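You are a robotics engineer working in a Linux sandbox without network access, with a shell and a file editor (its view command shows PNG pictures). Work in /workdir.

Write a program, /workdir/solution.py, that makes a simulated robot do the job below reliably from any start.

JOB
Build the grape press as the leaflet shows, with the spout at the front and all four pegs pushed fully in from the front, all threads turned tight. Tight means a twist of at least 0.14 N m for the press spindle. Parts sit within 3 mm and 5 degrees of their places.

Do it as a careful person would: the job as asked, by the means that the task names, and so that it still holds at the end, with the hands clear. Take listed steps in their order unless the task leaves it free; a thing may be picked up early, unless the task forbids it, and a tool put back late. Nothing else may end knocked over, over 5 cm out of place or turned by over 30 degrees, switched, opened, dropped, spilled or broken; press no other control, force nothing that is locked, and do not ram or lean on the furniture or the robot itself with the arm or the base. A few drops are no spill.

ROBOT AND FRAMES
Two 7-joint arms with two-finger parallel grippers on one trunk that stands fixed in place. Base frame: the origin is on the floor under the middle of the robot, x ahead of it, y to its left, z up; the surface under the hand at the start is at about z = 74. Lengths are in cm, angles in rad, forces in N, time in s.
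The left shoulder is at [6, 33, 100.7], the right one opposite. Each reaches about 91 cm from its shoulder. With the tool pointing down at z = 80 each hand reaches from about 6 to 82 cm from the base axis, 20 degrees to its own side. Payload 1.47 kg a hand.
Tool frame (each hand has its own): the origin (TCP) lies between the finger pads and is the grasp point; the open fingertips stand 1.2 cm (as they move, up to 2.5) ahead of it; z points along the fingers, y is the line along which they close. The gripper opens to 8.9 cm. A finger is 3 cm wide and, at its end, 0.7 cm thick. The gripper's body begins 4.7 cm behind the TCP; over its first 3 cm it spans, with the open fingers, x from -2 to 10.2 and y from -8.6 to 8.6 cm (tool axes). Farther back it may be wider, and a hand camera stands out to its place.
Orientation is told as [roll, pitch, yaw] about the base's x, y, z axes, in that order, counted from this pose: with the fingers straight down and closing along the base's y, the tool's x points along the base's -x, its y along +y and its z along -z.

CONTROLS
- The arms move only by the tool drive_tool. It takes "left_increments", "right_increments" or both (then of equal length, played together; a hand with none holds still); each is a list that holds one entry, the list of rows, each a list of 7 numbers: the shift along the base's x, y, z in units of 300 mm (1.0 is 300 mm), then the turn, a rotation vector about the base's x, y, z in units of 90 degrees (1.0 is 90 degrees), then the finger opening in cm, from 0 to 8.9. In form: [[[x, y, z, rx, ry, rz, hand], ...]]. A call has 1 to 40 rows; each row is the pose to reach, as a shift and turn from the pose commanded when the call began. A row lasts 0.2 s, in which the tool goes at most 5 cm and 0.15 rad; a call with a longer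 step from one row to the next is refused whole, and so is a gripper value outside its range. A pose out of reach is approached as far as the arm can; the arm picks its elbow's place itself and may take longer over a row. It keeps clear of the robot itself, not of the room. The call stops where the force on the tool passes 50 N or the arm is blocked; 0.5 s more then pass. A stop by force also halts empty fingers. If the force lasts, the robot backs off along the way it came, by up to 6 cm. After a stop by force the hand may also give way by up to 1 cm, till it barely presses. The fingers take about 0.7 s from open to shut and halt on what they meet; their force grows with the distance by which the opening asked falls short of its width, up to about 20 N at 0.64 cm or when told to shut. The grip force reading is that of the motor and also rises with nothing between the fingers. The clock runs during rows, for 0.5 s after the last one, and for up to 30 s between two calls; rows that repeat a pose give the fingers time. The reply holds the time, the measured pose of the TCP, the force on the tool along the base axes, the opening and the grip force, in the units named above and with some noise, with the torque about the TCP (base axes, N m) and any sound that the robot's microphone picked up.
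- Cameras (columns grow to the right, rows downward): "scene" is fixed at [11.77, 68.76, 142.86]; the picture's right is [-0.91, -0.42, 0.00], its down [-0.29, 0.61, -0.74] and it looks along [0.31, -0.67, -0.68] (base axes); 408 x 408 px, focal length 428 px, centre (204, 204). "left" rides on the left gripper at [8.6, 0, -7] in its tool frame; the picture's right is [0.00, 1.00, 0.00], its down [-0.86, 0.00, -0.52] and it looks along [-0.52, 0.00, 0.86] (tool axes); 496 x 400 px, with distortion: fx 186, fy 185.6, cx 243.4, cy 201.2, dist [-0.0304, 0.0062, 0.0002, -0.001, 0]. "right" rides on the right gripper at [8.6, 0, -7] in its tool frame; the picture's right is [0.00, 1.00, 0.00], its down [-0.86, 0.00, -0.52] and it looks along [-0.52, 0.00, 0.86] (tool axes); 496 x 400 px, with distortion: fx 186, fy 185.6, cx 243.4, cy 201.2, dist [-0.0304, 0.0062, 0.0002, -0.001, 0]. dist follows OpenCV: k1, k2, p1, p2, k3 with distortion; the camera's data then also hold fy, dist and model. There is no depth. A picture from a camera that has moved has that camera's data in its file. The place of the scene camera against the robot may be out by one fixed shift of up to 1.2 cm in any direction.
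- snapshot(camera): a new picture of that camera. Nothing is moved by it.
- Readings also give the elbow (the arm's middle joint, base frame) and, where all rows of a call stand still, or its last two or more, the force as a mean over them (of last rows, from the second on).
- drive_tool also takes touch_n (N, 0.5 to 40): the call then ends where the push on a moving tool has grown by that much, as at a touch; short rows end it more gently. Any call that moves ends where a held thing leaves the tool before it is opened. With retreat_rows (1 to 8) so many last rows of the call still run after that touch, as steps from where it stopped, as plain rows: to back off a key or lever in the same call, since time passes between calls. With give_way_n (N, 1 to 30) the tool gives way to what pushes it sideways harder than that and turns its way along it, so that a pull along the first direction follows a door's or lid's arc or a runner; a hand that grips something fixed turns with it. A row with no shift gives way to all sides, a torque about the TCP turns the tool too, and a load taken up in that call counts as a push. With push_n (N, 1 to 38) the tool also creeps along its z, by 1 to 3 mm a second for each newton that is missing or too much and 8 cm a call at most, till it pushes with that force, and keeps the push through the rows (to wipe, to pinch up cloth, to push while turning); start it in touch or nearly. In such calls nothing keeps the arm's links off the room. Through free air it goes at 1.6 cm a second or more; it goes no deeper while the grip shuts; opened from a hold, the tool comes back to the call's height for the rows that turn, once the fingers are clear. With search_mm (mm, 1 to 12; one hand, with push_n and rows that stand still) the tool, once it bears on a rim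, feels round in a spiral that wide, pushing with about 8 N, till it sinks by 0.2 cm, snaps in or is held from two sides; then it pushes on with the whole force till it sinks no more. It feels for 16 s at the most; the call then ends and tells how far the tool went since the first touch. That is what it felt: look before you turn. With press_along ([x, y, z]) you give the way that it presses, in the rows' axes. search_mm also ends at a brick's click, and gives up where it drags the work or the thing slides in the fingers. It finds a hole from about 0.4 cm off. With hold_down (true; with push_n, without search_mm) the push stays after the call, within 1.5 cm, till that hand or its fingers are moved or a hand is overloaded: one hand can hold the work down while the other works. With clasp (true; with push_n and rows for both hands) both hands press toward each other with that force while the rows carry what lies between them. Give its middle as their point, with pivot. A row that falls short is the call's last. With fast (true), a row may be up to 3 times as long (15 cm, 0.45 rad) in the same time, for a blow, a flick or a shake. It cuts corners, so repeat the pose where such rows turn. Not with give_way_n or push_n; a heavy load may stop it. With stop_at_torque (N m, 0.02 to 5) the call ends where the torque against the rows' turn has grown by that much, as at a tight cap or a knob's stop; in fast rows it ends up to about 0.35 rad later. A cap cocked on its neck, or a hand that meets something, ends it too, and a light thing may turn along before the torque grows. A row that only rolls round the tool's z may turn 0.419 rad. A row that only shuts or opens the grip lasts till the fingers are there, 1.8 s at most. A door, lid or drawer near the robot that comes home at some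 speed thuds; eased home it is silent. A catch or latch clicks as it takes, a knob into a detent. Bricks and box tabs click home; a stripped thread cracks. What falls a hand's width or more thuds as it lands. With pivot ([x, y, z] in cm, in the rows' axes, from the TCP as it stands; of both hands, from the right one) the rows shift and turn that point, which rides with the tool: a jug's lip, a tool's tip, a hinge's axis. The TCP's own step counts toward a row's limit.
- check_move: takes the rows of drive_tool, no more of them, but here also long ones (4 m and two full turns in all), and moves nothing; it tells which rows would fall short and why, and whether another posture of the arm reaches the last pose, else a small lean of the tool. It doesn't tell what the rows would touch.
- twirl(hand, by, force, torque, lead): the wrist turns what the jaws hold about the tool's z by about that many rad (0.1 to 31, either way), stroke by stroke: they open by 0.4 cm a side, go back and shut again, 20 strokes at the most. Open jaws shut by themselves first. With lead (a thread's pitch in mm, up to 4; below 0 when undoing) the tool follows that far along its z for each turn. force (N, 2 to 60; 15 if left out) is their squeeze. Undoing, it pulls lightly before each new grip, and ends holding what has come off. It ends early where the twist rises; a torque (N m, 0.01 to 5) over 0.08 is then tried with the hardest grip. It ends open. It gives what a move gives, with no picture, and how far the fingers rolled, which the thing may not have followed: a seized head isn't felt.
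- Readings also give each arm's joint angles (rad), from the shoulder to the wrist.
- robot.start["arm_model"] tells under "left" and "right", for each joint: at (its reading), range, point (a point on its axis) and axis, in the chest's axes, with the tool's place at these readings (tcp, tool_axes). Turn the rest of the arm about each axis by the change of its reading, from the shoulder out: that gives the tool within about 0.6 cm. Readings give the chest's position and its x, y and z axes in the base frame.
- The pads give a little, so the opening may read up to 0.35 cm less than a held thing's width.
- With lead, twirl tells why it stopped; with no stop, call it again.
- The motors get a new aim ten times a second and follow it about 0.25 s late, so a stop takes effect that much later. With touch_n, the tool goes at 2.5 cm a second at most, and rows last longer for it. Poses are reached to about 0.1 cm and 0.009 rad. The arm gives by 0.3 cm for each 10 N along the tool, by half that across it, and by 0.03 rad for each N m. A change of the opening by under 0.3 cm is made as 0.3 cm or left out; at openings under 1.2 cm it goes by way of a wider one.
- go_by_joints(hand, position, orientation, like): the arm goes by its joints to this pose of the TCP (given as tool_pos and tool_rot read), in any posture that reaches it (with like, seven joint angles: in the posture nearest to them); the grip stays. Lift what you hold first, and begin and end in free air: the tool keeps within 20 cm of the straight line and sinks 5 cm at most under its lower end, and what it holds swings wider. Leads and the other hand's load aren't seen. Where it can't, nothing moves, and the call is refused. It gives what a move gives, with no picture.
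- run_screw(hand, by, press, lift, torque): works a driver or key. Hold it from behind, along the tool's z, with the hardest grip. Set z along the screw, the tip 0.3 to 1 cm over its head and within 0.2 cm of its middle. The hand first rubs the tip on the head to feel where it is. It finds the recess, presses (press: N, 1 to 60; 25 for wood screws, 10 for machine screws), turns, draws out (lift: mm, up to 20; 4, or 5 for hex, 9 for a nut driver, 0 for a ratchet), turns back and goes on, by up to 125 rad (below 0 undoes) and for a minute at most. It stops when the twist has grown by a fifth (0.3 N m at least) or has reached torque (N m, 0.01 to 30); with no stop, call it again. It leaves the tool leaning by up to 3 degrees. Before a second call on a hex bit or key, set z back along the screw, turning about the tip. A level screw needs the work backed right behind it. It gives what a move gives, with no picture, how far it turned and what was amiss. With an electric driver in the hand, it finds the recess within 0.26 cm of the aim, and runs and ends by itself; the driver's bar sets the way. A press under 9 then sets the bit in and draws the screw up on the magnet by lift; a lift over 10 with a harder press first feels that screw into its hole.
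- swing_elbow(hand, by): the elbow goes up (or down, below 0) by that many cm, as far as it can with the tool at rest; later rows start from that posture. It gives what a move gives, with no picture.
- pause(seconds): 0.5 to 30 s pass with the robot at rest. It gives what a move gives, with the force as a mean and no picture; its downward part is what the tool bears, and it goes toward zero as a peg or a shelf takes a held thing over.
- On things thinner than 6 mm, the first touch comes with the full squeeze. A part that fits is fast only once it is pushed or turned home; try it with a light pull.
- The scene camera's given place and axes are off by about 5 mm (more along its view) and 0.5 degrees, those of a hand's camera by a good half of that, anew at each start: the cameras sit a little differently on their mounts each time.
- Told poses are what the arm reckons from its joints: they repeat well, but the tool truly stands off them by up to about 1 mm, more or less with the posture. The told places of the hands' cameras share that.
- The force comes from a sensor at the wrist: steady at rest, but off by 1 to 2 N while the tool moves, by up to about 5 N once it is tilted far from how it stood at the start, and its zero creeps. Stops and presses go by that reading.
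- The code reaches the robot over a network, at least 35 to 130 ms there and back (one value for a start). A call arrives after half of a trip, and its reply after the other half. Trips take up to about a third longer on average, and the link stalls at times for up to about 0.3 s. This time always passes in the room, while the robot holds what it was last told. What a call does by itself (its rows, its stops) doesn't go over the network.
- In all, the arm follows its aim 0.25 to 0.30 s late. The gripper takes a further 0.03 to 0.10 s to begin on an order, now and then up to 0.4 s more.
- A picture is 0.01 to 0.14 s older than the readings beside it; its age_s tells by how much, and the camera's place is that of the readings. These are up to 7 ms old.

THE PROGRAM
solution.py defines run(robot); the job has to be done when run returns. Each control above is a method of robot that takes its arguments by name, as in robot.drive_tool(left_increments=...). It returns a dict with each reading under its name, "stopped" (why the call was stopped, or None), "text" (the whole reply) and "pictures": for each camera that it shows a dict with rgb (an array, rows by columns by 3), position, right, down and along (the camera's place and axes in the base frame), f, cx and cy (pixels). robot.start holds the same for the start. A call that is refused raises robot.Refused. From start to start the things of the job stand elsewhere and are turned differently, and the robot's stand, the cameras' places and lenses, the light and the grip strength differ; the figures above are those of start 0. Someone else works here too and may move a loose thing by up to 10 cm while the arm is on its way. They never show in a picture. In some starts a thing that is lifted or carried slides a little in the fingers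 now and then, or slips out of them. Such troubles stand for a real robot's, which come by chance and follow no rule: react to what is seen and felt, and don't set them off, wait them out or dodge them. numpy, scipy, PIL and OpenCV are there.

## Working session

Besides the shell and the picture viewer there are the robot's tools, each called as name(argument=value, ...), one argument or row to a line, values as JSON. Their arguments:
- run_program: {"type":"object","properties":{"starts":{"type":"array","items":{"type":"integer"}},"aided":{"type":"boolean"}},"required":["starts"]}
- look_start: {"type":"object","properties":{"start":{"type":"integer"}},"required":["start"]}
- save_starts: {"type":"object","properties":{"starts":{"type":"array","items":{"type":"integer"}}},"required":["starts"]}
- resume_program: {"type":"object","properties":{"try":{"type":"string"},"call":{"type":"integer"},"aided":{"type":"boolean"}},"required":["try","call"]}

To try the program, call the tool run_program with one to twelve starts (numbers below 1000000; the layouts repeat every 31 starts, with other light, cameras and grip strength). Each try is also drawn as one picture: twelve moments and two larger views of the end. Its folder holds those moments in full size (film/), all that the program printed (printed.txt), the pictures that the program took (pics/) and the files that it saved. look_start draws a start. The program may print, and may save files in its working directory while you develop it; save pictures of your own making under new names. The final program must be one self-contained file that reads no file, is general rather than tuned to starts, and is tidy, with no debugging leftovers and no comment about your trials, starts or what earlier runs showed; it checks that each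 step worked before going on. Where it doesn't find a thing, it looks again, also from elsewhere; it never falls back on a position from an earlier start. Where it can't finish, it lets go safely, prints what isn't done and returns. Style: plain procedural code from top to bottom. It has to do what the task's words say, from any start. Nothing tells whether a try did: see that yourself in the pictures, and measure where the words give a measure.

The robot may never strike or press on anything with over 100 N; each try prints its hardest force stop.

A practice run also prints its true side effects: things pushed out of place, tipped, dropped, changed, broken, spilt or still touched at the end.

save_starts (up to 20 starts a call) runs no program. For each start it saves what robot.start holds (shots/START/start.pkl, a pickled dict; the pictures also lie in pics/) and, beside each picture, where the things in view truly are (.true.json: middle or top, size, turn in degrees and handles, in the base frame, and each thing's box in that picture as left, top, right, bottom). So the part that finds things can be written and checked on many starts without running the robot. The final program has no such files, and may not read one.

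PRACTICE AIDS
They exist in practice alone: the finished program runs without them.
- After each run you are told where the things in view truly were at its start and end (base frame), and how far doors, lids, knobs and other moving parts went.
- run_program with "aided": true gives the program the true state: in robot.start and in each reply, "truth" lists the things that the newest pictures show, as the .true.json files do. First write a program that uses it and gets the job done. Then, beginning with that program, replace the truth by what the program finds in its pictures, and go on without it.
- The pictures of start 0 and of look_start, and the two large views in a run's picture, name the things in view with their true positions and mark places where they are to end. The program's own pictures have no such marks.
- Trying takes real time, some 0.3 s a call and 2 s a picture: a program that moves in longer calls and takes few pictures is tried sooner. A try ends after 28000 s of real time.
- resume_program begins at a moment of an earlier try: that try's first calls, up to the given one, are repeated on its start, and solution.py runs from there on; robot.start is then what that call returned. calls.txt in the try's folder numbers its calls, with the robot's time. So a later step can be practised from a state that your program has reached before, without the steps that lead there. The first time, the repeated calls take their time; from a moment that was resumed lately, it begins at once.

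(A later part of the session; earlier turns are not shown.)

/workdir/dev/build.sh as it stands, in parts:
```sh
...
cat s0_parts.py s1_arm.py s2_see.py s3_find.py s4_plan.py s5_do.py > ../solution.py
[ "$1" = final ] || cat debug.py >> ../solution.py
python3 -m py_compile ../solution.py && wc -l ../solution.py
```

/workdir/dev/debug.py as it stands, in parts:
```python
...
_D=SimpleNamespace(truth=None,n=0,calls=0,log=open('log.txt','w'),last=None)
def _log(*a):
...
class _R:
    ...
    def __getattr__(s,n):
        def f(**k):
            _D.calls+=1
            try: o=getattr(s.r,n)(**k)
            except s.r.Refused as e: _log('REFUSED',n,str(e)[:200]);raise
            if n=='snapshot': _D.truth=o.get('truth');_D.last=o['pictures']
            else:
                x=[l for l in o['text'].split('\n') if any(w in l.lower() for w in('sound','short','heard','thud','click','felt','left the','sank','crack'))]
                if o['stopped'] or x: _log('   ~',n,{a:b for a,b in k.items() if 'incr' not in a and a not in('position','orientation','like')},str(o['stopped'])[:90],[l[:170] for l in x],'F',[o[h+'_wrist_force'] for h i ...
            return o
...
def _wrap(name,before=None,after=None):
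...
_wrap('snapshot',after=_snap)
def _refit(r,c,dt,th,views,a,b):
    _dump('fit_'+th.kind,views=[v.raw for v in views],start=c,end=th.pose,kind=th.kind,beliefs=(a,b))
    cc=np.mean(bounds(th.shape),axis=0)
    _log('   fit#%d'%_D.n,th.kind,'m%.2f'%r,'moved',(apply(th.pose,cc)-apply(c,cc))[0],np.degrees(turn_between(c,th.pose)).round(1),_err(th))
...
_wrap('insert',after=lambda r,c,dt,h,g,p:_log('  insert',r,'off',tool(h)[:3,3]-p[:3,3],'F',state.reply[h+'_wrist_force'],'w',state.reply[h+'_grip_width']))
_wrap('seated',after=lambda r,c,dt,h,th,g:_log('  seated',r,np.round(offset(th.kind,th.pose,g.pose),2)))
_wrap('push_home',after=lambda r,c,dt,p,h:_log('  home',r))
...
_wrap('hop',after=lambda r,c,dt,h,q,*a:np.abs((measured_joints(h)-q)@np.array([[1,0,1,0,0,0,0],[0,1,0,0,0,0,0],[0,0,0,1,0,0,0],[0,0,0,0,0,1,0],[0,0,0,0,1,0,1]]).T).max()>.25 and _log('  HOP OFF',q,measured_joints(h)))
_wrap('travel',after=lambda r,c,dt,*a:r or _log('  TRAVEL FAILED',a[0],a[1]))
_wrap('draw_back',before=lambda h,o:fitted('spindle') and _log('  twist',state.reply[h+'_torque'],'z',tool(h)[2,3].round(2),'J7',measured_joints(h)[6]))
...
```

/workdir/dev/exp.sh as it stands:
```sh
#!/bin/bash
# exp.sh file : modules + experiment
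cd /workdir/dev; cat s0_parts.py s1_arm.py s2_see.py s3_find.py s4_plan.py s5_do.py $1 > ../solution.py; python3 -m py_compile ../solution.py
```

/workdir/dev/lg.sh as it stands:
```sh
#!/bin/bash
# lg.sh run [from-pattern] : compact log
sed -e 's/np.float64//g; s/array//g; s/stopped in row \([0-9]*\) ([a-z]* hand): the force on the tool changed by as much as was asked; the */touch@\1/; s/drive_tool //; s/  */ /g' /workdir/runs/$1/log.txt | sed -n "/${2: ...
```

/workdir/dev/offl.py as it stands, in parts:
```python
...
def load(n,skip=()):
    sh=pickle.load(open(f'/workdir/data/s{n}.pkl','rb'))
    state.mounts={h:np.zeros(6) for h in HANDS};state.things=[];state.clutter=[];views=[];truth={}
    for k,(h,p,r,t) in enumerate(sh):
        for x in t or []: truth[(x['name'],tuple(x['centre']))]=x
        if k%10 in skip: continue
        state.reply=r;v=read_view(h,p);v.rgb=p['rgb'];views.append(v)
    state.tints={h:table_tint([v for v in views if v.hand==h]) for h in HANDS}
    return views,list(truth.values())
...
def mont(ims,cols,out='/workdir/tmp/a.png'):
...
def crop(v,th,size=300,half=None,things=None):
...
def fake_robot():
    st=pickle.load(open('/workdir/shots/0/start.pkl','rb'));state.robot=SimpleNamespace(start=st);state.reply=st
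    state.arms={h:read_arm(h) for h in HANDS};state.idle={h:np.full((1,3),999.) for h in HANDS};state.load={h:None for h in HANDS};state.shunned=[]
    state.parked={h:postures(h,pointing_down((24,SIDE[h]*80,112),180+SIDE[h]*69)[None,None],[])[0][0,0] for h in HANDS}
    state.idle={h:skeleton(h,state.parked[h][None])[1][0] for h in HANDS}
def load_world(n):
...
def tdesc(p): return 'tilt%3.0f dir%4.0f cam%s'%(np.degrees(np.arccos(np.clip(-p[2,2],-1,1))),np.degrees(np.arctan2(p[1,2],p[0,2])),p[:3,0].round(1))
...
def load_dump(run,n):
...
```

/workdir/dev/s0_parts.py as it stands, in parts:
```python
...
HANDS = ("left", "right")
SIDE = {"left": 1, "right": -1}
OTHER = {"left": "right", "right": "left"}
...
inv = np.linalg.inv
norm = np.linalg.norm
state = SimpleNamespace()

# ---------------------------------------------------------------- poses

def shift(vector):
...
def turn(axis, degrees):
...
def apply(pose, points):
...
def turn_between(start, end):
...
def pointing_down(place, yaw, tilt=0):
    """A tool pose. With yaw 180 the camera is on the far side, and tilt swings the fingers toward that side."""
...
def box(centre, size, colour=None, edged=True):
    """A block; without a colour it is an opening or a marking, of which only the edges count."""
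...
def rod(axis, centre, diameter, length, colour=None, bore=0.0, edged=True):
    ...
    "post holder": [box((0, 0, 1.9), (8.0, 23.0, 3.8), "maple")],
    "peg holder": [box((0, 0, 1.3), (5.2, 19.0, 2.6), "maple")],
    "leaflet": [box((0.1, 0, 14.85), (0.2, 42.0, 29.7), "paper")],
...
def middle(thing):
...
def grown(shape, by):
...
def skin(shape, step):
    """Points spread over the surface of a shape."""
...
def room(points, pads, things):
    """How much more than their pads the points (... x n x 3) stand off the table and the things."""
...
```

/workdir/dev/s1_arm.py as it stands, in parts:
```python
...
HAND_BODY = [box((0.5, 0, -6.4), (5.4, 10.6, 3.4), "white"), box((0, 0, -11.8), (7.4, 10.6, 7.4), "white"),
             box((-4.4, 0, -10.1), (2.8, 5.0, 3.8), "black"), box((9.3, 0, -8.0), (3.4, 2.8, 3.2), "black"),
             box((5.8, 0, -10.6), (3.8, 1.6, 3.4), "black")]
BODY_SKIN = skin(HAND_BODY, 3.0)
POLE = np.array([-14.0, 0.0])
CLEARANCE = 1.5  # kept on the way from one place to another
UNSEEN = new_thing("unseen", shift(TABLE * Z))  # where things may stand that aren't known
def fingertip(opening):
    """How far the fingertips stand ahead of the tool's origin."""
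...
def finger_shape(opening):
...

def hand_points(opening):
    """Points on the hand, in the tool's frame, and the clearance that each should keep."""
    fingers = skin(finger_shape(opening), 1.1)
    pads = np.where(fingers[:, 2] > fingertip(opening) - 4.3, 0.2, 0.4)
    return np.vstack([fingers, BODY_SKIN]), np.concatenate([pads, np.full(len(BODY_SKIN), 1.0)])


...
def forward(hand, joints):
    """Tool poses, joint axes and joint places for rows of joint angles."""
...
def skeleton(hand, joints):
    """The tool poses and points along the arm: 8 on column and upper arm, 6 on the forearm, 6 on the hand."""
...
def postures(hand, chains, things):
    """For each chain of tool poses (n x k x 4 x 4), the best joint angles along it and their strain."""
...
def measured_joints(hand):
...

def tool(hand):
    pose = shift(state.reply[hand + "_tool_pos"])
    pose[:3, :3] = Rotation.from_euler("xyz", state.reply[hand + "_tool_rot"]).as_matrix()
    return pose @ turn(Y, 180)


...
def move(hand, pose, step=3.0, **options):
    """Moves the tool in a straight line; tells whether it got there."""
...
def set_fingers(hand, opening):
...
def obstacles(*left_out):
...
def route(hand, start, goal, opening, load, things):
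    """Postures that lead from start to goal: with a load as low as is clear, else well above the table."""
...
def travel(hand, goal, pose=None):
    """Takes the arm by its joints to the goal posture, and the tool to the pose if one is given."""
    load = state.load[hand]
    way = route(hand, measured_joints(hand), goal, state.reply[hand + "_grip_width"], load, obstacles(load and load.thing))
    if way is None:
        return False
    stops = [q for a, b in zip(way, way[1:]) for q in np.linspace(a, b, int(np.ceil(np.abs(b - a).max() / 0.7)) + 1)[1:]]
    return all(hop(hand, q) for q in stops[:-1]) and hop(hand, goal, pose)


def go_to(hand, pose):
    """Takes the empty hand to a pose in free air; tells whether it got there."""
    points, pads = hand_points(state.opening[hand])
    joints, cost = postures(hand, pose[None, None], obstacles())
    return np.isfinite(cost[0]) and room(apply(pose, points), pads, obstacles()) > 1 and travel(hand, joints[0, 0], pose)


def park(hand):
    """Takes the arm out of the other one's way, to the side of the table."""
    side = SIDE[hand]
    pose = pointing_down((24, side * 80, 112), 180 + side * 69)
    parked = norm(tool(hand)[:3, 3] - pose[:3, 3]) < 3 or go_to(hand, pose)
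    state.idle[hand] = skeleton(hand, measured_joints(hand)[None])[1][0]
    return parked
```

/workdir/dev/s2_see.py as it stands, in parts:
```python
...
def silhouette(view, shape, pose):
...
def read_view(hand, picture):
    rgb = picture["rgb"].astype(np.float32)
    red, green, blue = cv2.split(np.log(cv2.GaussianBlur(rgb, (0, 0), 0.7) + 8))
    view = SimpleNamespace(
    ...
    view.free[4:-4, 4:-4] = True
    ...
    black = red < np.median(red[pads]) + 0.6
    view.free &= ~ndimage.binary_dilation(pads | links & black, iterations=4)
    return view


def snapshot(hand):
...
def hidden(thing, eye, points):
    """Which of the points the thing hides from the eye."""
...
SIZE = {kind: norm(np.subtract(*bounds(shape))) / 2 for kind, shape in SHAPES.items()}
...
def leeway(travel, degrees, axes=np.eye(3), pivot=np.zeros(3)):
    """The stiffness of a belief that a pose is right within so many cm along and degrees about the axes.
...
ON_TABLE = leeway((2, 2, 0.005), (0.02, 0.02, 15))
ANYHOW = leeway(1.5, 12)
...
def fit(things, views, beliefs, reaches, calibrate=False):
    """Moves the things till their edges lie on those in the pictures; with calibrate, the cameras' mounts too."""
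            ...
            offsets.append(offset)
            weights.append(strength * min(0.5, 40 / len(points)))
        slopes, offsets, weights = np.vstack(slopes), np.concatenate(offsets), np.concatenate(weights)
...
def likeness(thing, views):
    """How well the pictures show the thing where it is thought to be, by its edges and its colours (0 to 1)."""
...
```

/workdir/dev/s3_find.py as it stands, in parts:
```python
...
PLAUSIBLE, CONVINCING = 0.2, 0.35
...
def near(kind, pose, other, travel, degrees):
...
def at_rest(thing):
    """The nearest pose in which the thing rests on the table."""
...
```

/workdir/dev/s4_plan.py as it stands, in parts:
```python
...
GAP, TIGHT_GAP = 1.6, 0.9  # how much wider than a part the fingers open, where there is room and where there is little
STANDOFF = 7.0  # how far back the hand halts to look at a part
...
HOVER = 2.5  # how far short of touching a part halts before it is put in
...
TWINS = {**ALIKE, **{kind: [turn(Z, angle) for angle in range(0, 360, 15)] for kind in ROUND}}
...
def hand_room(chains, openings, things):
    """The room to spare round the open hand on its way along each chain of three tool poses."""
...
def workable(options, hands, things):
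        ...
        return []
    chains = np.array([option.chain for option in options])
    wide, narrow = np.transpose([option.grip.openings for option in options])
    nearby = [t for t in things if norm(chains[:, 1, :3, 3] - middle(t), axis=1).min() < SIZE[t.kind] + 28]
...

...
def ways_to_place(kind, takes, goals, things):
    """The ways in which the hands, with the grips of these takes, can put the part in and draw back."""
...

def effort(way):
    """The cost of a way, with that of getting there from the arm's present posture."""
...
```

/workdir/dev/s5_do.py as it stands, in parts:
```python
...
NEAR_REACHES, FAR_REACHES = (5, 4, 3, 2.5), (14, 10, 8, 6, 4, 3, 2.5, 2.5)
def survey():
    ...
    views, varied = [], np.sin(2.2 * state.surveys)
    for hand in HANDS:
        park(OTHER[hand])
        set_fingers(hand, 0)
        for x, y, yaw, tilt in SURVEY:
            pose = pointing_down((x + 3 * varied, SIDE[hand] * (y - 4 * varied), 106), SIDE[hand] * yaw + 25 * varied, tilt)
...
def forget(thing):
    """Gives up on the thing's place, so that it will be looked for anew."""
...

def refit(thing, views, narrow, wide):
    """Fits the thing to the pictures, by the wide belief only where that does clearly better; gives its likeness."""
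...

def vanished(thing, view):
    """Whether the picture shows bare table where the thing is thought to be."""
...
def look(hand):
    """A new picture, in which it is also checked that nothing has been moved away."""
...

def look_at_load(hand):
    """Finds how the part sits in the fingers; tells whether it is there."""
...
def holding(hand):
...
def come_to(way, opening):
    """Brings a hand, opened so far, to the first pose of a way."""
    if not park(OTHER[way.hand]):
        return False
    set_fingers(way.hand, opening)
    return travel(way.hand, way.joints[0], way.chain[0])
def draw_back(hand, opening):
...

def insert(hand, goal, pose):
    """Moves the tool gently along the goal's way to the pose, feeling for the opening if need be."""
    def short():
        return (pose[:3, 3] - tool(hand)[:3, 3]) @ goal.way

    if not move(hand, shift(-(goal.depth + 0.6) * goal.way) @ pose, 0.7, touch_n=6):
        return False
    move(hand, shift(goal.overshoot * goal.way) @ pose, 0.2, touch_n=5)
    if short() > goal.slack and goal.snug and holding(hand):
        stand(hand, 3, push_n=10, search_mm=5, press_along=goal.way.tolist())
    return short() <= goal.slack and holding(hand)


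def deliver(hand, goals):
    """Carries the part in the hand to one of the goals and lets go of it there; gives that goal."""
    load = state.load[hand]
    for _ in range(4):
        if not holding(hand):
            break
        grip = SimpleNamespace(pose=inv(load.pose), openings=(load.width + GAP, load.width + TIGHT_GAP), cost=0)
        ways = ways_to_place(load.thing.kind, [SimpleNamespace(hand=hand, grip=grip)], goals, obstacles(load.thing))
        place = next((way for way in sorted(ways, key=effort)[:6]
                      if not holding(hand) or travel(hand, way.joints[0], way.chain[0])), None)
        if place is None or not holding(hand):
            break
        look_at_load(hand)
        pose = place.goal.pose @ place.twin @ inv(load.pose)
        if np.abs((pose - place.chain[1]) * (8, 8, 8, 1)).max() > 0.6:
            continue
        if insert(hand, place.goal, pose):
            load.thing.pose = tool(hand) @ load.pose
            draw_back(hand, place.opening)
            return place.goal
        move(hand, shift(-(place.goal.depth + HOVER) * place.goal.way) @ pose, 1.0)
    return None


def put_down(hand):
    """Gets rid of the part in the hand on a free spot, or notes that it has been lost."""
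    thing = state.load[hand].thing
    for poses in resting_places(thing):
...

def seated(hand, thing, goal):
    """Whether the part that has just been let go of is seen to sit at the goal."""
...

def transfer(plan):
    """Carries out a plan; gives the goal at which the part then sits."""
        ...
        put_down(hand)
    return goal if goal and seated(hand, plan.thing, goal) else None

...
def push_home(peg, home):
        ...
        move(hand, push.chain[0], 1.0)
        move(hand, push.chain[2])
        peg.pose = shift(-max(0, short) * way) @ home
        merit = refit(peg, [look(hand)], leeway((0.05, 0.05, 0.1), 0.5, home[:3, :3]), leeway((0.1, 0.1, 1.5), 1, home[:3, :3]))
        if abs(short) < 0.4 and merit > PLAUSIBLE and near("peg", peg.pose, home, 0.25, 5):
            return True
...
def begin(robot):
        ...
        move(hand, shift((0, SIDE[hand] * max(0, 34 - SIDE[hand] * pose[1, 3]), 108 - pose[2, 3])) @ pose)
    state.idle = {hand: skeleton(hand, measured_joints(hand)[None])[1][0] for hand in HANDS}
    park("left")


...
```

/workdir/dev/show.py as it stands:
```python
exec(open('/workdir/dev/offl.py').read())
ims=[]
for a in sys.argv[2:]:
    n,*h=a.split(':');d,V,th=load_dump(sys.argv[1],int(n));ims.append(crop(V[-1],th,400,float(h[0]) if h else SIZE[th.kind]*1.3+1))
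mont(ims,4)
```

```bash
cd /workdir/dev; python3 show.py 022_start0 18 21 22 24 29 30 31 32:8; ./lg.sh 022_start7 "'post'" | grep -v "~ {'touch_n': 5}" | head -64
```

```text
 322 c206 PLAN post 6s ('post', ([35., -6., 76.]), 'left', (2.0), 'tilt30 dir77 cam[-0.2 -0.8 -0.5]', 'tilt60 dir-0 cam[ 0.5 -0. 0.9]', '')
 347 c217 fit#18 post m0.38 moved [-0. -0.13 -0. ] [ 0. -0. -0.7] err[-0.11 -0.24 -0. ] t90
 354 c221 pick post True w 3.61
 365 c229 fit#19 post m0.44 moved [-0.73 -0.04 -0.62] [0.4 5. 0. ] err[-0.68 -0.05 -0.31] t0
 366 c231 fit#20 post m0.22 moved [ 0.06 -0. -0.06] [ 0.1 -0.5 0. ] err[-0.61 0.03 -0.44] t5
 388 c234 insert False off [ 0.62 -0.25 2.86] F [-3.6, 4.6, 9.2] w 3.61
 390 c237 fit#21 post m0.24 moved [ 0.3 -0.07 0.32] [-0.1 0. 0.4] err[ 0.01 -0.14 -0.32] t0
 397 c239 insert True off [ 0.02 0.04 -0.29] F [-2.9, 1.1, 2.0] w 3.61
 400 c242 fit#22 post m0.46 moved [ 0.05 0.04 -0. ] [ 0.1 0.1 -0.1] err[-0.03 -0.08 -0. ] t0
 400 c242 seated True [0.06 0.16]
 400 c242 PLAN post 2s ('post', ([35., 38., 76.]), 'left', (2.1), 'tilt30 dir-145 cam[ 0.7 0.5 -0.5]', 'tilt60 dir-0 cam[ 0.5 -0. 0.9]', '')
 413 c250 fit#23 post m0.39 moved [ 0.03 -0.06 -0. ] [ 0. -0. -0.3] err[-0.07 -0.15 -0. ] t90
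 419 c254 pick post True w 3.61
 428 c261 fit#24 post m0.19 moved [ 0.27 0.02 -0.03] [ 0.5 -3.3 0. ] err[0.29 0.07 0.22] t1
 449 c264 insert False off [0.37 0.4 3.53] F [-2.6, 1.1, 8.5] w 3.61
 451 c267 fit#25 post m0.18 moved [-0.04 0.01 -0.1 ] [-0.1 0.1 0. ] err[0.36 0.01 0.34] t7
 454 c270 ~ {'push_n': 10, 'search_mm': 5, 'press_along': [-0.0, -0.0, -1.0]} stopped in row 3 (left hand): it sank and bears again, or is held from two sides; the comm ['stopped in row 3 (left hand):
 471 c270 insert False off [-0.68 -0.14 0.47] F [-2.9, 1.2, 2.8] w 3.61
 474 c273 fit#26 post m0.13 moved [-0.13 -0.05 0.1 ] [-0.2 0.1 -0.1] err[0.29 0.04 0.33] t15
 477 c276 ~ {'push_n': 10, 'search_mm': 5, 'press_along': [-0.0, -0.0, -1.0]} stopped in row 3 (left hand): it sank and bears again, or is held from two sides; the comm ['stopped in row 3 (left hand):
 484 c276 insert False off [-0.41 -0.25 0.51] F [-2.8, 0.9, 2.7] w 3.61
 488 c279 fit#27 post m0.14 moved [-0.09 -0.01 0. ] [0.1 0.4 0. ] err[ 0.25 -0.01 0.3 ] t18
 494 c282 ~ {'push_n': 10, 'search_mm': 5, 'press_along': [-0.0, -0.0, -1.0]} stopped in row 3 (left hand): it sank and bears again, or is held from two sides; the comm ['stopped in row 3 (left hand):
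 509 c282 insert True off [-2.2 0.31 -4.19] F [-2.8, 1.0, 3.5] w 3.61
 512 c285 fit#28 post m0.14 moved [-0.43 0.57 1.07] [ 2.7 -6.3 2.5] err[13.61 0.45 11.67] t90
 512 c285 FORGET post [50. 4. 87.]
 512 c285 seated False [1.29 7.34]
 614 c361 STOCK#29 19 13s missing [] beam[48. 23.]0.62 post holder[59. 22.]0.81 peg holder[32. 19.]0.72 leaflet[83. -3.]0.69 spindle[60. 48.]0.46 peg[31. 12.]0.54 peg[31. 17.]0.52 peg[31. 21.]0.50 peg
 614 c361 PLAN post 2s ('post', ([36., 3., 76.]), 'right', (2.0), 'tilt15 dir1 cam[1. 0. 0.3]', 'tilt75 dir-0 cam[-0.3 0. -1. ]', '')
 641 c369 fit#30 post m0.55 moved [-0.08 -0.09 -0. ] [-0. -0. 0.] err[-0.09 -0.17 -0. ] t90
 648 c373 pick post True w 3.61
 655 c379 fit#31 post m0.54 moved [ 0.02 0.02 -0.12] [-0.1 -0.2 -0.1] err[0.13 0.01 0.02] t180
 662 c381 insert True off [0.03 0.06 0.05] F [-1.2, -0.2, 0.4] w 3.61
 666 c384 fit#32 post m0.60 moved [0.08 0.05 0. ] [ 0.1 0.2 -0.1] err[ 0.01 0.03 -0. ] t180
 666 c384 seated True [0.09 0.2 ]
 666 c384 PLAN peg 9s ('peg', ([31., 12., 77.]), 'right', (1.8), 'tilt31 dir-1 cam[ 0.9 -0. 0.5]', 'tilt41 dir-41 cam[0.9 0.2 0.4]', '')
 688 c394 fit#33 peg m0.66 moved [-0.14 -0.01 -0.01] [ 0. 0.1 -0. ] err[-0.21 -0.07 0.01] t90
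 694 c398 pick peg True w 1.77
 697 c401 fit#34 peg m0.53 moved [-0.22 -0.61 -0.78] [ 0.1 2.9 -1.8] err[-0.48 -0.51 -0.63] t89
 717 c404 insert False off [-3.17 0.44 -0.3 ] F [-9.5, -3.7, -1.0] w 1.79
 720 c407 fit#35 peg m0.51 moved [ 0.03 -0.03 0.02] [-0. -0.1 -0.1] err[-0.05 -0.68 -0.9 ] t96
 723 c410 ~ {'push_n': 10, 'search_mm': 5, 'press_along': [0.9999998653218645, -0.0005188769063124692, -1.1090915351370605e-05]} stopped in row 3 (right hand): it sank and bears again, or is held from
 736 c410 insert False off [-1.94 0.62 0.28] F [-1.8, -0.3, -0.2] w 1.77
 739 c413 fit#36 peg m0.46 moved [0.03 0.03 0.03] [ 0. -0.1 0.1] err[ 0.29 -0.91 -1.27] t105
 744 c416 ~ {'push_n': 10, 'search_mm': 5, 'press_along': [0.9999998653218645, -0.0005188769063124692, -1.1090915351370605e-05]} stopped in row 3 (right hand): it sank and bears again, or is held from
 752 c416 insert True off [2. 0.53 0.35] F [-2.5, 0.5, 0.1] w 1.77
 754 c419 fit#37 peg m0.25 moved [ 0.9 0.24 -0.56] [-0.7 9.3 20.2] err[3.36 0.58 0.22] t163
 754 c419 seated False [ 3.04 22.86]
 754 c419 PLAN peg 9s ('peg', ([31., 26., 76.]), 'right', (2.3), 'tilt15 dir81 cam[ 1. -0. 0.]', 'tilt45 dir90 cam[ 1. -0. -0.]', '')
 772 c427 fit#38 peg m0.48 moved [ 0.1 -0.23 0.11] [0. 0.3 0.4] err[ 0. -0.17 0.07] t90
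 778 c431 pick peg True w 1.77
 796 c441 fit#39 peg m0.37 moved [-0.12 0.28 -0.38] [0.2 6.6 6.7] err[ 0.01 -0.02 -0.16] t87
 802 c445 REFUSED go_by_joints it found no way there; nothing moved
 804 c448 REFUSED go_by_joints it found no way there; nothing moved
 809 c453 fit#40 peg m0.39 moved [ 0.03 0.03 -0.07] [0. 0.4 0.1] err[ 0.15 0.1 -0.28] t94
 830 c456 insert False off [-2.59 -0.22 -0.21] F [-8.8, -0.2, 0.0] w 1.77
 833 c459 fit#41 peg m0.43 moved [-0.59 -0.06 0.09] [-0. -4.3 -3.5] err[-0.16 0.31 -0.56] t102
 835 c461 fit#42 peg m0.41 moved [ 0.05 0.01 -0.03] [ 0. 0. -0.1] err[-0.21 0.33 -0.5 ] t98
 838 c464 ~ {'push_n': 10, 'search_mm': 5, 'press_along': [0.9999998653218645, -0.0005188769063124692, -1.1090915351370605e-05]} stopped in row 3 (right hand): it sank and bears again, or is held from
 852 c464 insert False off [-1.45 0.76 0.02] F [-0.8, -1.4, -0.5] w 1.77
 854 c465 PUT DOWN True 1.77
 862 c470 REFUSED go_by_joints it found no way there; nothing moved
 873 c479 fit#43 peg m0.13 moved [ 0.01 -0.01 0.01] [-0. 0. 0.1] err[-0.04 -0.4 -1.68] t118
 877 c481 insert True off [ 0.02 -0.01 -0.02] F [-0.6, -0.2, -0.3] w 1.77
```

View /workdir/tmp/a.png

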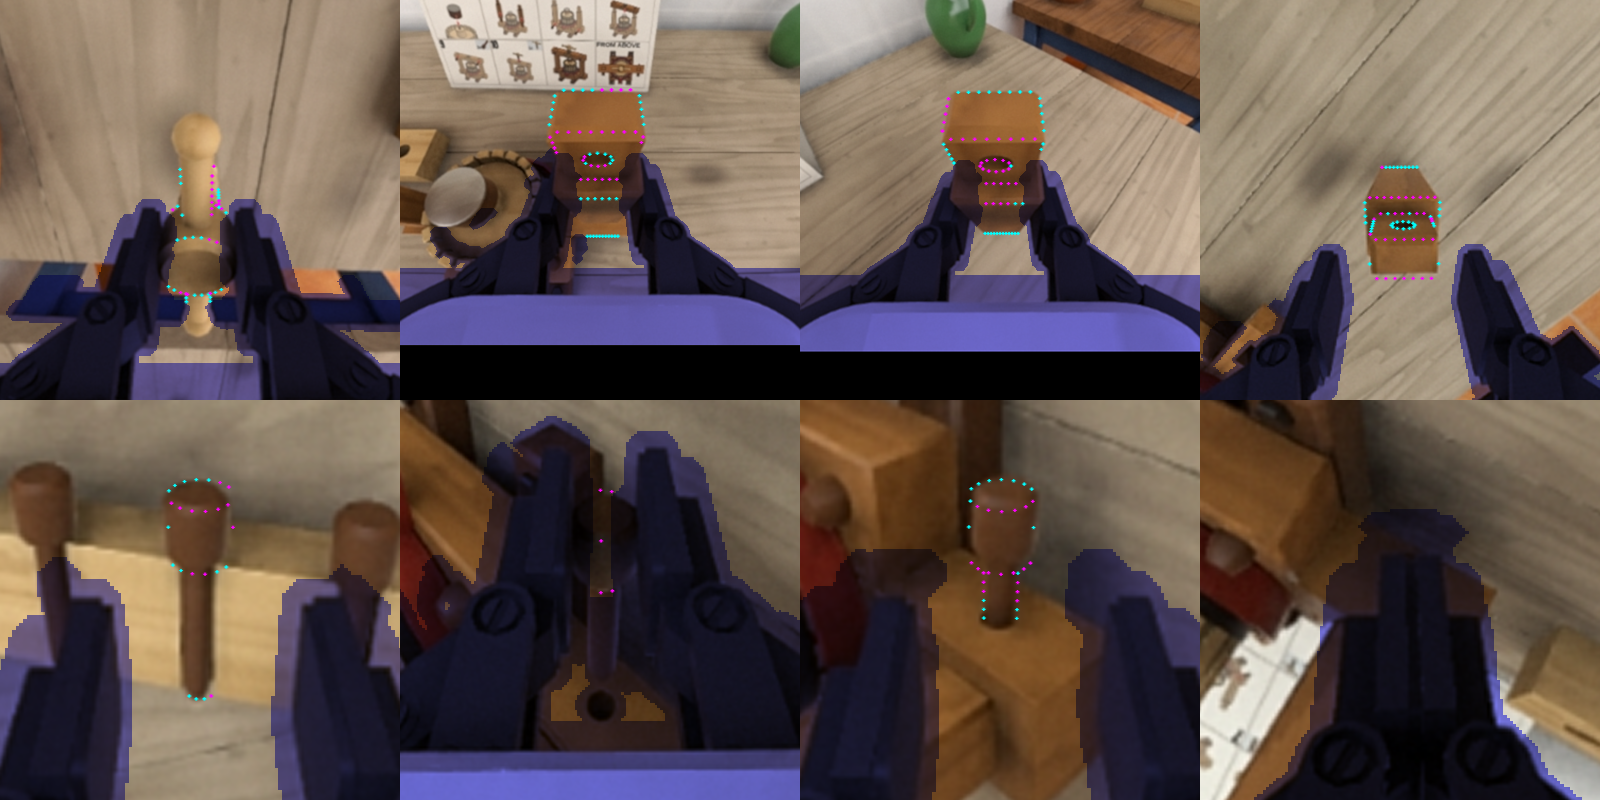

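```bash
cd /workdir/dev
python3 - <<'E'
def sub(f,a,b,n=1):
    s=open(f).read(); assert a in s,(f,a); open(f,'w').write(s.replace(a,b) if n==0 else s.replace(a,b,n))
def cut(f,a,b,new):
    s=open(f).read(); i=s.index(a); j=s.index(b,i) if b else len(s); open(f,'w').write(s[:i]+new+s[j:])
sub('s0_parts.py','''    "peg holder": [box((0, 0, 1.3), (5.2, 19.0, 2.6), "maple")],''','''    "peg holder": [box((0, 0, 0.95), (5.2, 19.0, 1.9), "maple", False), box((0, 0, 1.3), (5.2, 19.0, 2.6))]
    + [box((0, y, 2.2), (5.2, length, 0.8), "maple", False) for y, length in ((-8.6, 1.8), (-4.6, 3), (0, 3), (4.6, 3), (8.6, 1.8))],''')
# arm
sub('s1_arm.py','''def hand_points(opening):''','''def hand_shape(opening):
    return finger_shape(opening) + HAND_BODY + [rod(2, (0, 0, -23), 8.0, 15, "white")]


def hand_points(opening):''')
sub('s1_arm.py','''    load = state.load[hand]
    way = route(''','''    load = state.load[hand]
    state.idle = arms_now()
    way = route(''')
sub('s1_arm.py','''def tool(hand):''','''def arms_now():
    return {hand: skeleton(hand, measured_joints(hand)[None])[1][0] for hand in HANDS}


def tool(hand):''')
sub('s1_arm.py','''    points, pads = hand_points(state.opening[hand])
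    joints, cost = postures(''','''    points, pads = hand_points(state.opening[hand])
    state.idle = arms_now()
    joints, cost = postures(''')
cut('s1_arm.py','def park(hand)',None,'''def park(hand):
    """Takes the arm out of the other one's way, to the side of the table."""
    return norm(tool(hand)[:3, 3] - PARKED[hand][:3, 3]) < 3 or go_to(hand, PARKED[hand])


def make_way_for(hand):
    return park(OTHER[hand]) or not state.load[hand] and park(hand) and park(OTHER[hand])
''')
sub('s1_arm.py','CLEARANCE = 1.5','PARKED = {hand: pointing_down((24, side * 80, 112), 180 + side * 69) for hand, side in SIDE.items()}\nCLEARANCE = 1.5')
sub('s4_plan.py','''    chains = np.array([option.chain for option in options])
''','''    state.idle = state.parked
    chains = np.array([option.chain for option in options])
''')
sub('s4_plan.py','''def effort(way):''','''def viewpoints(hand, thing, axis, poses):
    """Postures in which the hand's camera sees much of the thing in these poses, best along the axis; the best first."""
    surface = np.random.default_rng(0).permutation(skin(thing.shape, 0.5))[:50]
    points = np.vstack([apply(pose, surface) for pose in poses])
    target = points.mean(axis=0)
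    tools = np.array([pointing_down(target, yaw, tilt) @ turn(Z, roll) @ shift(-back * Z) for yaw, tilt, roll, back
                      in product(range(0, 360, 30), (25, 45, 65), range(0, 360, 90), (13, 21, 30, 45))])
    tools = tools[(room(apply(tools, hand_points(0)[0]), hand_points(0)[1], obstacles()) > 2)
                  & (norm(apply(tools, -25 * Z)[:, 0] - state.arms[hand].points[1], axis=1) < 72)]
    if len(tools) == 0:
        return []
    joints, costs = postures(hand, tools[:, None], obstacles())
    screens = [t for t in obstacles(thing) if norm(middle(t) - target) < SIZE[t.kind] + 12]
    screens.append(SimpleNamespace(pose=tool(OTHER[hand]), shape=hand_shape(state.opening[OTHER[hand]])))
    found = []
    for pose, posture, cost in zip(tools, joints[:, 0], costs):
        if cost < 2:
            eye = apply(pose, CAMERA)[0]
            share = 1 - np.any([hidden(screen, eye, points) for screen in screens], axis=0).mean()
            distance = max(norm(eye - target), 22)
            found.append((share * (0.3 + abs((eye - target) @ axis) / distance) / distance * (1 - 0.15 * cost), posture))
    return [posture for _, posture in sorted(found, key=lambda item: -item[0])]


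def effort(way):''')
sub('s1_arm.py','BODY_SKIN = ','CAMERA = np.array([8.6, 0, -7])\nBODY_SKIN = ')
# see
sub('s2_see.py','''    view.free &= ~ndimage.binary_dilation(pads | links & black, iterations=4)
''','''    view.free &= ~ndimage.binary_dilation(pads | links & black, iterations=4)
    other = OTHER[hand]
    view.free &= ~silhouette(view, grown(hand_shape(state.reply[other + "_grip_width"]), 0.35), tool(other))
''')
sub('s2_see.py',"weights.append(strength * min(0.5, 40 / len(points)))","weights.append(strength * min(0.5, 40 / len(points)) * 1.2 / (1 + (14 / local[:, 2]) ** 2))")
# do
cut('s5_do.py','def refit(','def vanished','''def refit(thing, views, narrow, wide, guesses=()):
    """Fits the thing to the pictures, by the wide belief only where that does clearly better; gives its likeness."""
    trials = [(thing.pose, narrow, NEAR_REACHES, 1.25)] + [(pose, wide, FAR_REACHES, 1) for pose in (thing.pose, *guesses)]
    results = []
    for thing.pose, belief, reaches, bonus in trials:
        fit([thing], views, [belief], reaches)
        results.append((likeness(thing, views), bonus, thing.pose))
    merit, _, thing.pose = max(results, key=lambda result: result[0] * result[1])
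    return merit


''')
cut('s5_do.py','def look_at_load','# ------','''def watch(hand, thing, axis, poses, avoided):
    """Brings the hand's camera to see the thing, clear of these points of the other arm; tells whether it got there."""
    state.idle = {**state.parked, OTHER[hand]: avoided}
    postures_found = viewpoints(hand, thing, axis, poses)
    set_fingers(hand, 0)
    return any(travel(hand, posture) for posture in postures_found[:6])


def look_at_load(hand, watched):
    """Finds how the part sits in the fingers, in which it may have slid or swung."""
    load, pose = state.load[hand], tool(hand)
    load.thing.pose = pose @ load.pose
    if watched:
        pads = pose @ shift((fingertip(load.width) - 1) * Z)
        by_wall = load.thing.kind in ("pan", "basket", "peg", "spindle")
        beliefs = [leeway((scale * 0.15, 0.08, scale * 0.15), scale * np.array([0.3 + by_wall, 1.2, 0.3 + by_wall]),
                          pose[:3, :3], pads[:3, 3] - middle(load.thing)) for scale in (1, 6)]
        guesses = [pads @ slip @ inv(pads) @ load.thing.pose
                   for slip in [turn(Y, angle) for angle in (-22, -10, 10, 22)] + [shift(-inv(pose)[:3, 2])]]
        refit(load.thing, [look(hand), look(OTHER[hand])], *beliefs, guesses)
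        load.pose = inv(pose) @ load.thing.pose


''')
sub('s5_do.py','''    if not park(OTHER[way.hand]):
        return False
''','''    if not make_way_for(way.hand):
        return False
''')
sub('s5_do.py',"        park(OTHER[hand])\n        set_fingers(hand, 0)","        make_way_for(hand)\n        set_fingers(hand, 0)")
cut('s5_do.py','def insert(','def put_down','''def insert(hand, goal, pose):
    """Moves the tool gently along the goal's way to the pose; where the part meets a rim, it tries next to it."""
    across = np.cross(goal.way, tool(hand)[:3, 1])
    across /= norm(across)
    for a, b in ((0, 0), (0.3, 0), (-0.3, 0), (0, 0.25), (0, -0.25))[:5 if goal.snug else 1]:
        end = shift(a * across + b * np.cross(goal.way, across)) @ pose
        before = shift(-(goal.depth + 0.6) * goal.way) @ end
        if not move(hand, before, 0.7, touch_n=6):
            return False
        for force in (4, 12):
            move(hand, shift(goal.overshoot * goal.way) @ end, 0.2, touch_n=force)
            short = (end[:3, 3] - tool(hand)[:3, 3]) @ goal.way
            if short <= goal.slack or not holding(hand):
                return holding(hand)
            if short > goal.depth - 0.8:
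                break
        move(hand, before, 1.0)
    return False


def carry(hand, goals):
    """Takes the part in the hand to just before one of the goals; gives the way on from there."""
    load = state.load[hand]
    grip = SimpleNamespace(pose=inv(load.pose), openings=(load.width + GAP, load.width + TIGHT_GAP), cost=0)
    ways = ways_to_place(load.thing.kind, [SimpleNamespace(hand=hand, grip=grip)], goals, obstacles(load.thing))
    for way in sorted(ways, key=effort)[:6]:
        if holding(hand) and make_way_for(hand) and travel(hand, way.joints[0], way.chain[0]):
            return way
    return None


def deliver(hand, goals):
    """Puts the part in the hand in at one of the goals, watched by the other hand, and lets go; gives that goal."""
    load, place = state.load[hand], None
    for _ in range(5):
        if place is None:
            place = carry(hand, goals)
            if place is None or not holding(hand):
                return None
            goal, load.thing.pose = place.goal, tool(hand) @ load.pose
            watched = watch(OTHER[hand], load.thing, place.chain[1][:3, 1], [load.thing.pose, goal.pose @ place.twin],
                            np.vstack([arms_now()[hand], *skeleton(hand, place.joints)[1]]))
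            look_at_load(hand, watched)
        pose = goal.pose @ place.twin @ inv(load.pose)
        chain = np.array([shift(-(goal.depth + HOVER) * goal.way) @ pose, pose, pose @ shift(-STANDOFF * Z)])
        if norm(turn_between(pose, place.chain[1])) > 0.3 \\
                or hand_room(chain[None], np.array([load.width + TIGHT_GAP]), obstacles(load.thing))[0] < -0.15:
            place = None
            continue
        if move(hand, chain[0], 1.0, touch_n=6) and insert(hand, goal, pose):
            look_at_load(hand, watched)
            if near(load.thing.kind, load.thing.pose, goal.pose, goal.slack + 0.3, 6):
                draw_back(hand, place.opening)
                return goal
        if not holding(hand):
            return None
        move(hand, chain[0], 1.0)
        look_at_load(hand, watched)
    return None


''')
cut('s5_do.py','def seated(','def transfer','''def seated(thing, goal):
    """Whether the part that has just been let go of is seen to sit at the goal."""
    if not goal.snug:
        thing.pose = at_rest(thing)
    elif thing.kind != "peg":
        thing.pose = min((goal.pose @ twin for twin in TWINS[thing.kind]), key=lambda pose: norm(turn_between(pose, thing.pose)))
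    thing.belief = ANYHOW if goal.snug else ON_TABLE
    thing.merit = refit(thing, [look(hand) for hand in HANDS], thing.belief + leeway(0.15, 1), thing.belief)
    if thing.merit < PLAUSIBLE:
        forget(thing)
    return thing.merit >= PLAUSIBLE and near(thing.kind, thing.pose, goal.pose, goal.slack + 0.15, 4)


''')
sub('s5_do.py','seated(hand, plan.thing, goal)','seated(plan.thing, goal)')
sub('s5_do.py','''        move(hand, push.chain[2])
        peg.pose = shift(-max(0, short) * way) @ home
''','''        peg.pose = shift(-max(0, short) * way) @ home
        watch(hand, peg, np.cross(way, Z), [peg.pose], arms_now()[OTHER[hand]])
''')
sub('s5_do.py','''    state.idle = {hand: skeleton(hand, measured_joints(hand)[None])[1][0] for hand in HANDS}
    park("left")
''','''    for hand in HANDS:
        park(hand)
    state.parked = arms_now()
''')
sub('offl.py',"    state.idle={h:skeleton(h,state.parked[h][None])[1][0] for h in HANDS}","    state.pq=state.parked;state.idle=state.parked={h:skeleton(h,state.parked[h][None])[1][0] for h in HANDS}")
sub('t5.py','state.parked[','state.pq[')
sub('offl.py',"        state.reply=r;v=read_view(h,p);v.rgb=p['rgb'];views","        state.reply=r;v=read_view(h,p);v.rgb=p['rgb'];views")
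sub('debug.py',"def _refit(r,c,dt,th,views,a,b):","def _refit(r,c,dt,th,views,a,b,*g):")
sub('debug.py',"beliefs=(a,b))","beliefs=(a,b),guesses=g)")
sub('debug.py',"lambda r,c,dt,h,th,g:_log('  seated'","lambda r,c,dt,th,g:_log('  seated'")
sub('debug.py',"_wrap('travel',","_wrap('watch',after=lambda r,c,dt,h,th,ax,*a:_log('  watch',r,'%.0fs'%dt,'d%.0f'%norm(e:=apply(tool(h),CAMERA)[0]-middle(th)),'cos%.1f'%abs(e@ax/norm(e))))\n_wrap('travel',")
sub('debug.py',"if n=='snapshot': _D.truth=o.get('truth');","if n=='snapshot': _D.truth=(o.get('truth') or [])+((_D.truth or []) if getattr(_D,'sn',0)==_D.calls-1 else []);_D.sn=_D.calls;")
E
cat > show.py <<'E'
exec(open('/workdir/dev/offl.py').read())
ims=[]
for a in sys.argv[2:]:
    n,*h=a.split(':');d,V,th=load_dump(sys.argv[1],int(n))
    ims+=[crop(v,th,330,float(h[0]) if h else SIZE[th.kind]*1.3+1) for v in V[-2:]]
mont(ims,4)
E
./build.sh; cat > t8.py <<'E'
exec(open('/workdir/dev/offl.py').read())
for n in (21,30,18):
    d,V,th=load_dump('022_start0',n);h=V[0].hand;o=OTHER[h];state.idle={**state.parked,h:arms_now()[h]}
    t=time.time();P=viewpoints(o,th,tool(h)[:3,1],[th.pose]);print(th.kind,h,len(P),time.time()-t)
    for q in P[:3]:
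        T=forward(o,q[None])[0][0];print(apply(T,CAMERA)[0]-middle(th),tdesc(T),bool(route(o,state.pq[o],q,0,None,obstacles())),time.time()-t)
E
python3 t8.py
```

```text
1694 ../solution.py
post left 62 0.9828581809997559
[  0.31 -28.99   4.04] tilt 65 dir  90 cam[-0.  -0.4 -0.9] True 1.2705342769622803
[  8.91 -25.35  11.84] tilt 65 dir  90 cam[1. 0. 0.] True 1.6207876205444336
[ -8.29 -25.35  11.84] tilt 65 dir  90 cam[-1. -0. -0.] True 1.9518747329711914
peg right 39 1.1529285907745361
[17.76 32.1   7.8 ] tilt 65 dir-120 cam[ 0.2  0.4 -0.9] True 1.608163833618164
[ 5.96  3.83 37.13] tilt 25 dir-150 cam[-0.8 -0.5  0.4] True 2.1751763820648193
[19.46 11.63 29.86] tilt 25 dir-150 cam[ 0.8  0.5 -0.4] True 2.4194283485412598
spindle left 7 0.2859926223754883
[-43.77 -25.66  16.41] tilt 65 dir  30 cam[-0.4 -0.2 -0.9] True 0.6378042697906494
[-30.82 -36.79  24.21] tilt 65 dir  60 cam[-0.9  0.5  0. ] True 0.9989426136016846
[-36.33 -31.29  24.21] tilt 65 dir  30 cam[ 0.5 -0.9 -0. ] True 1.2014150619506836
```

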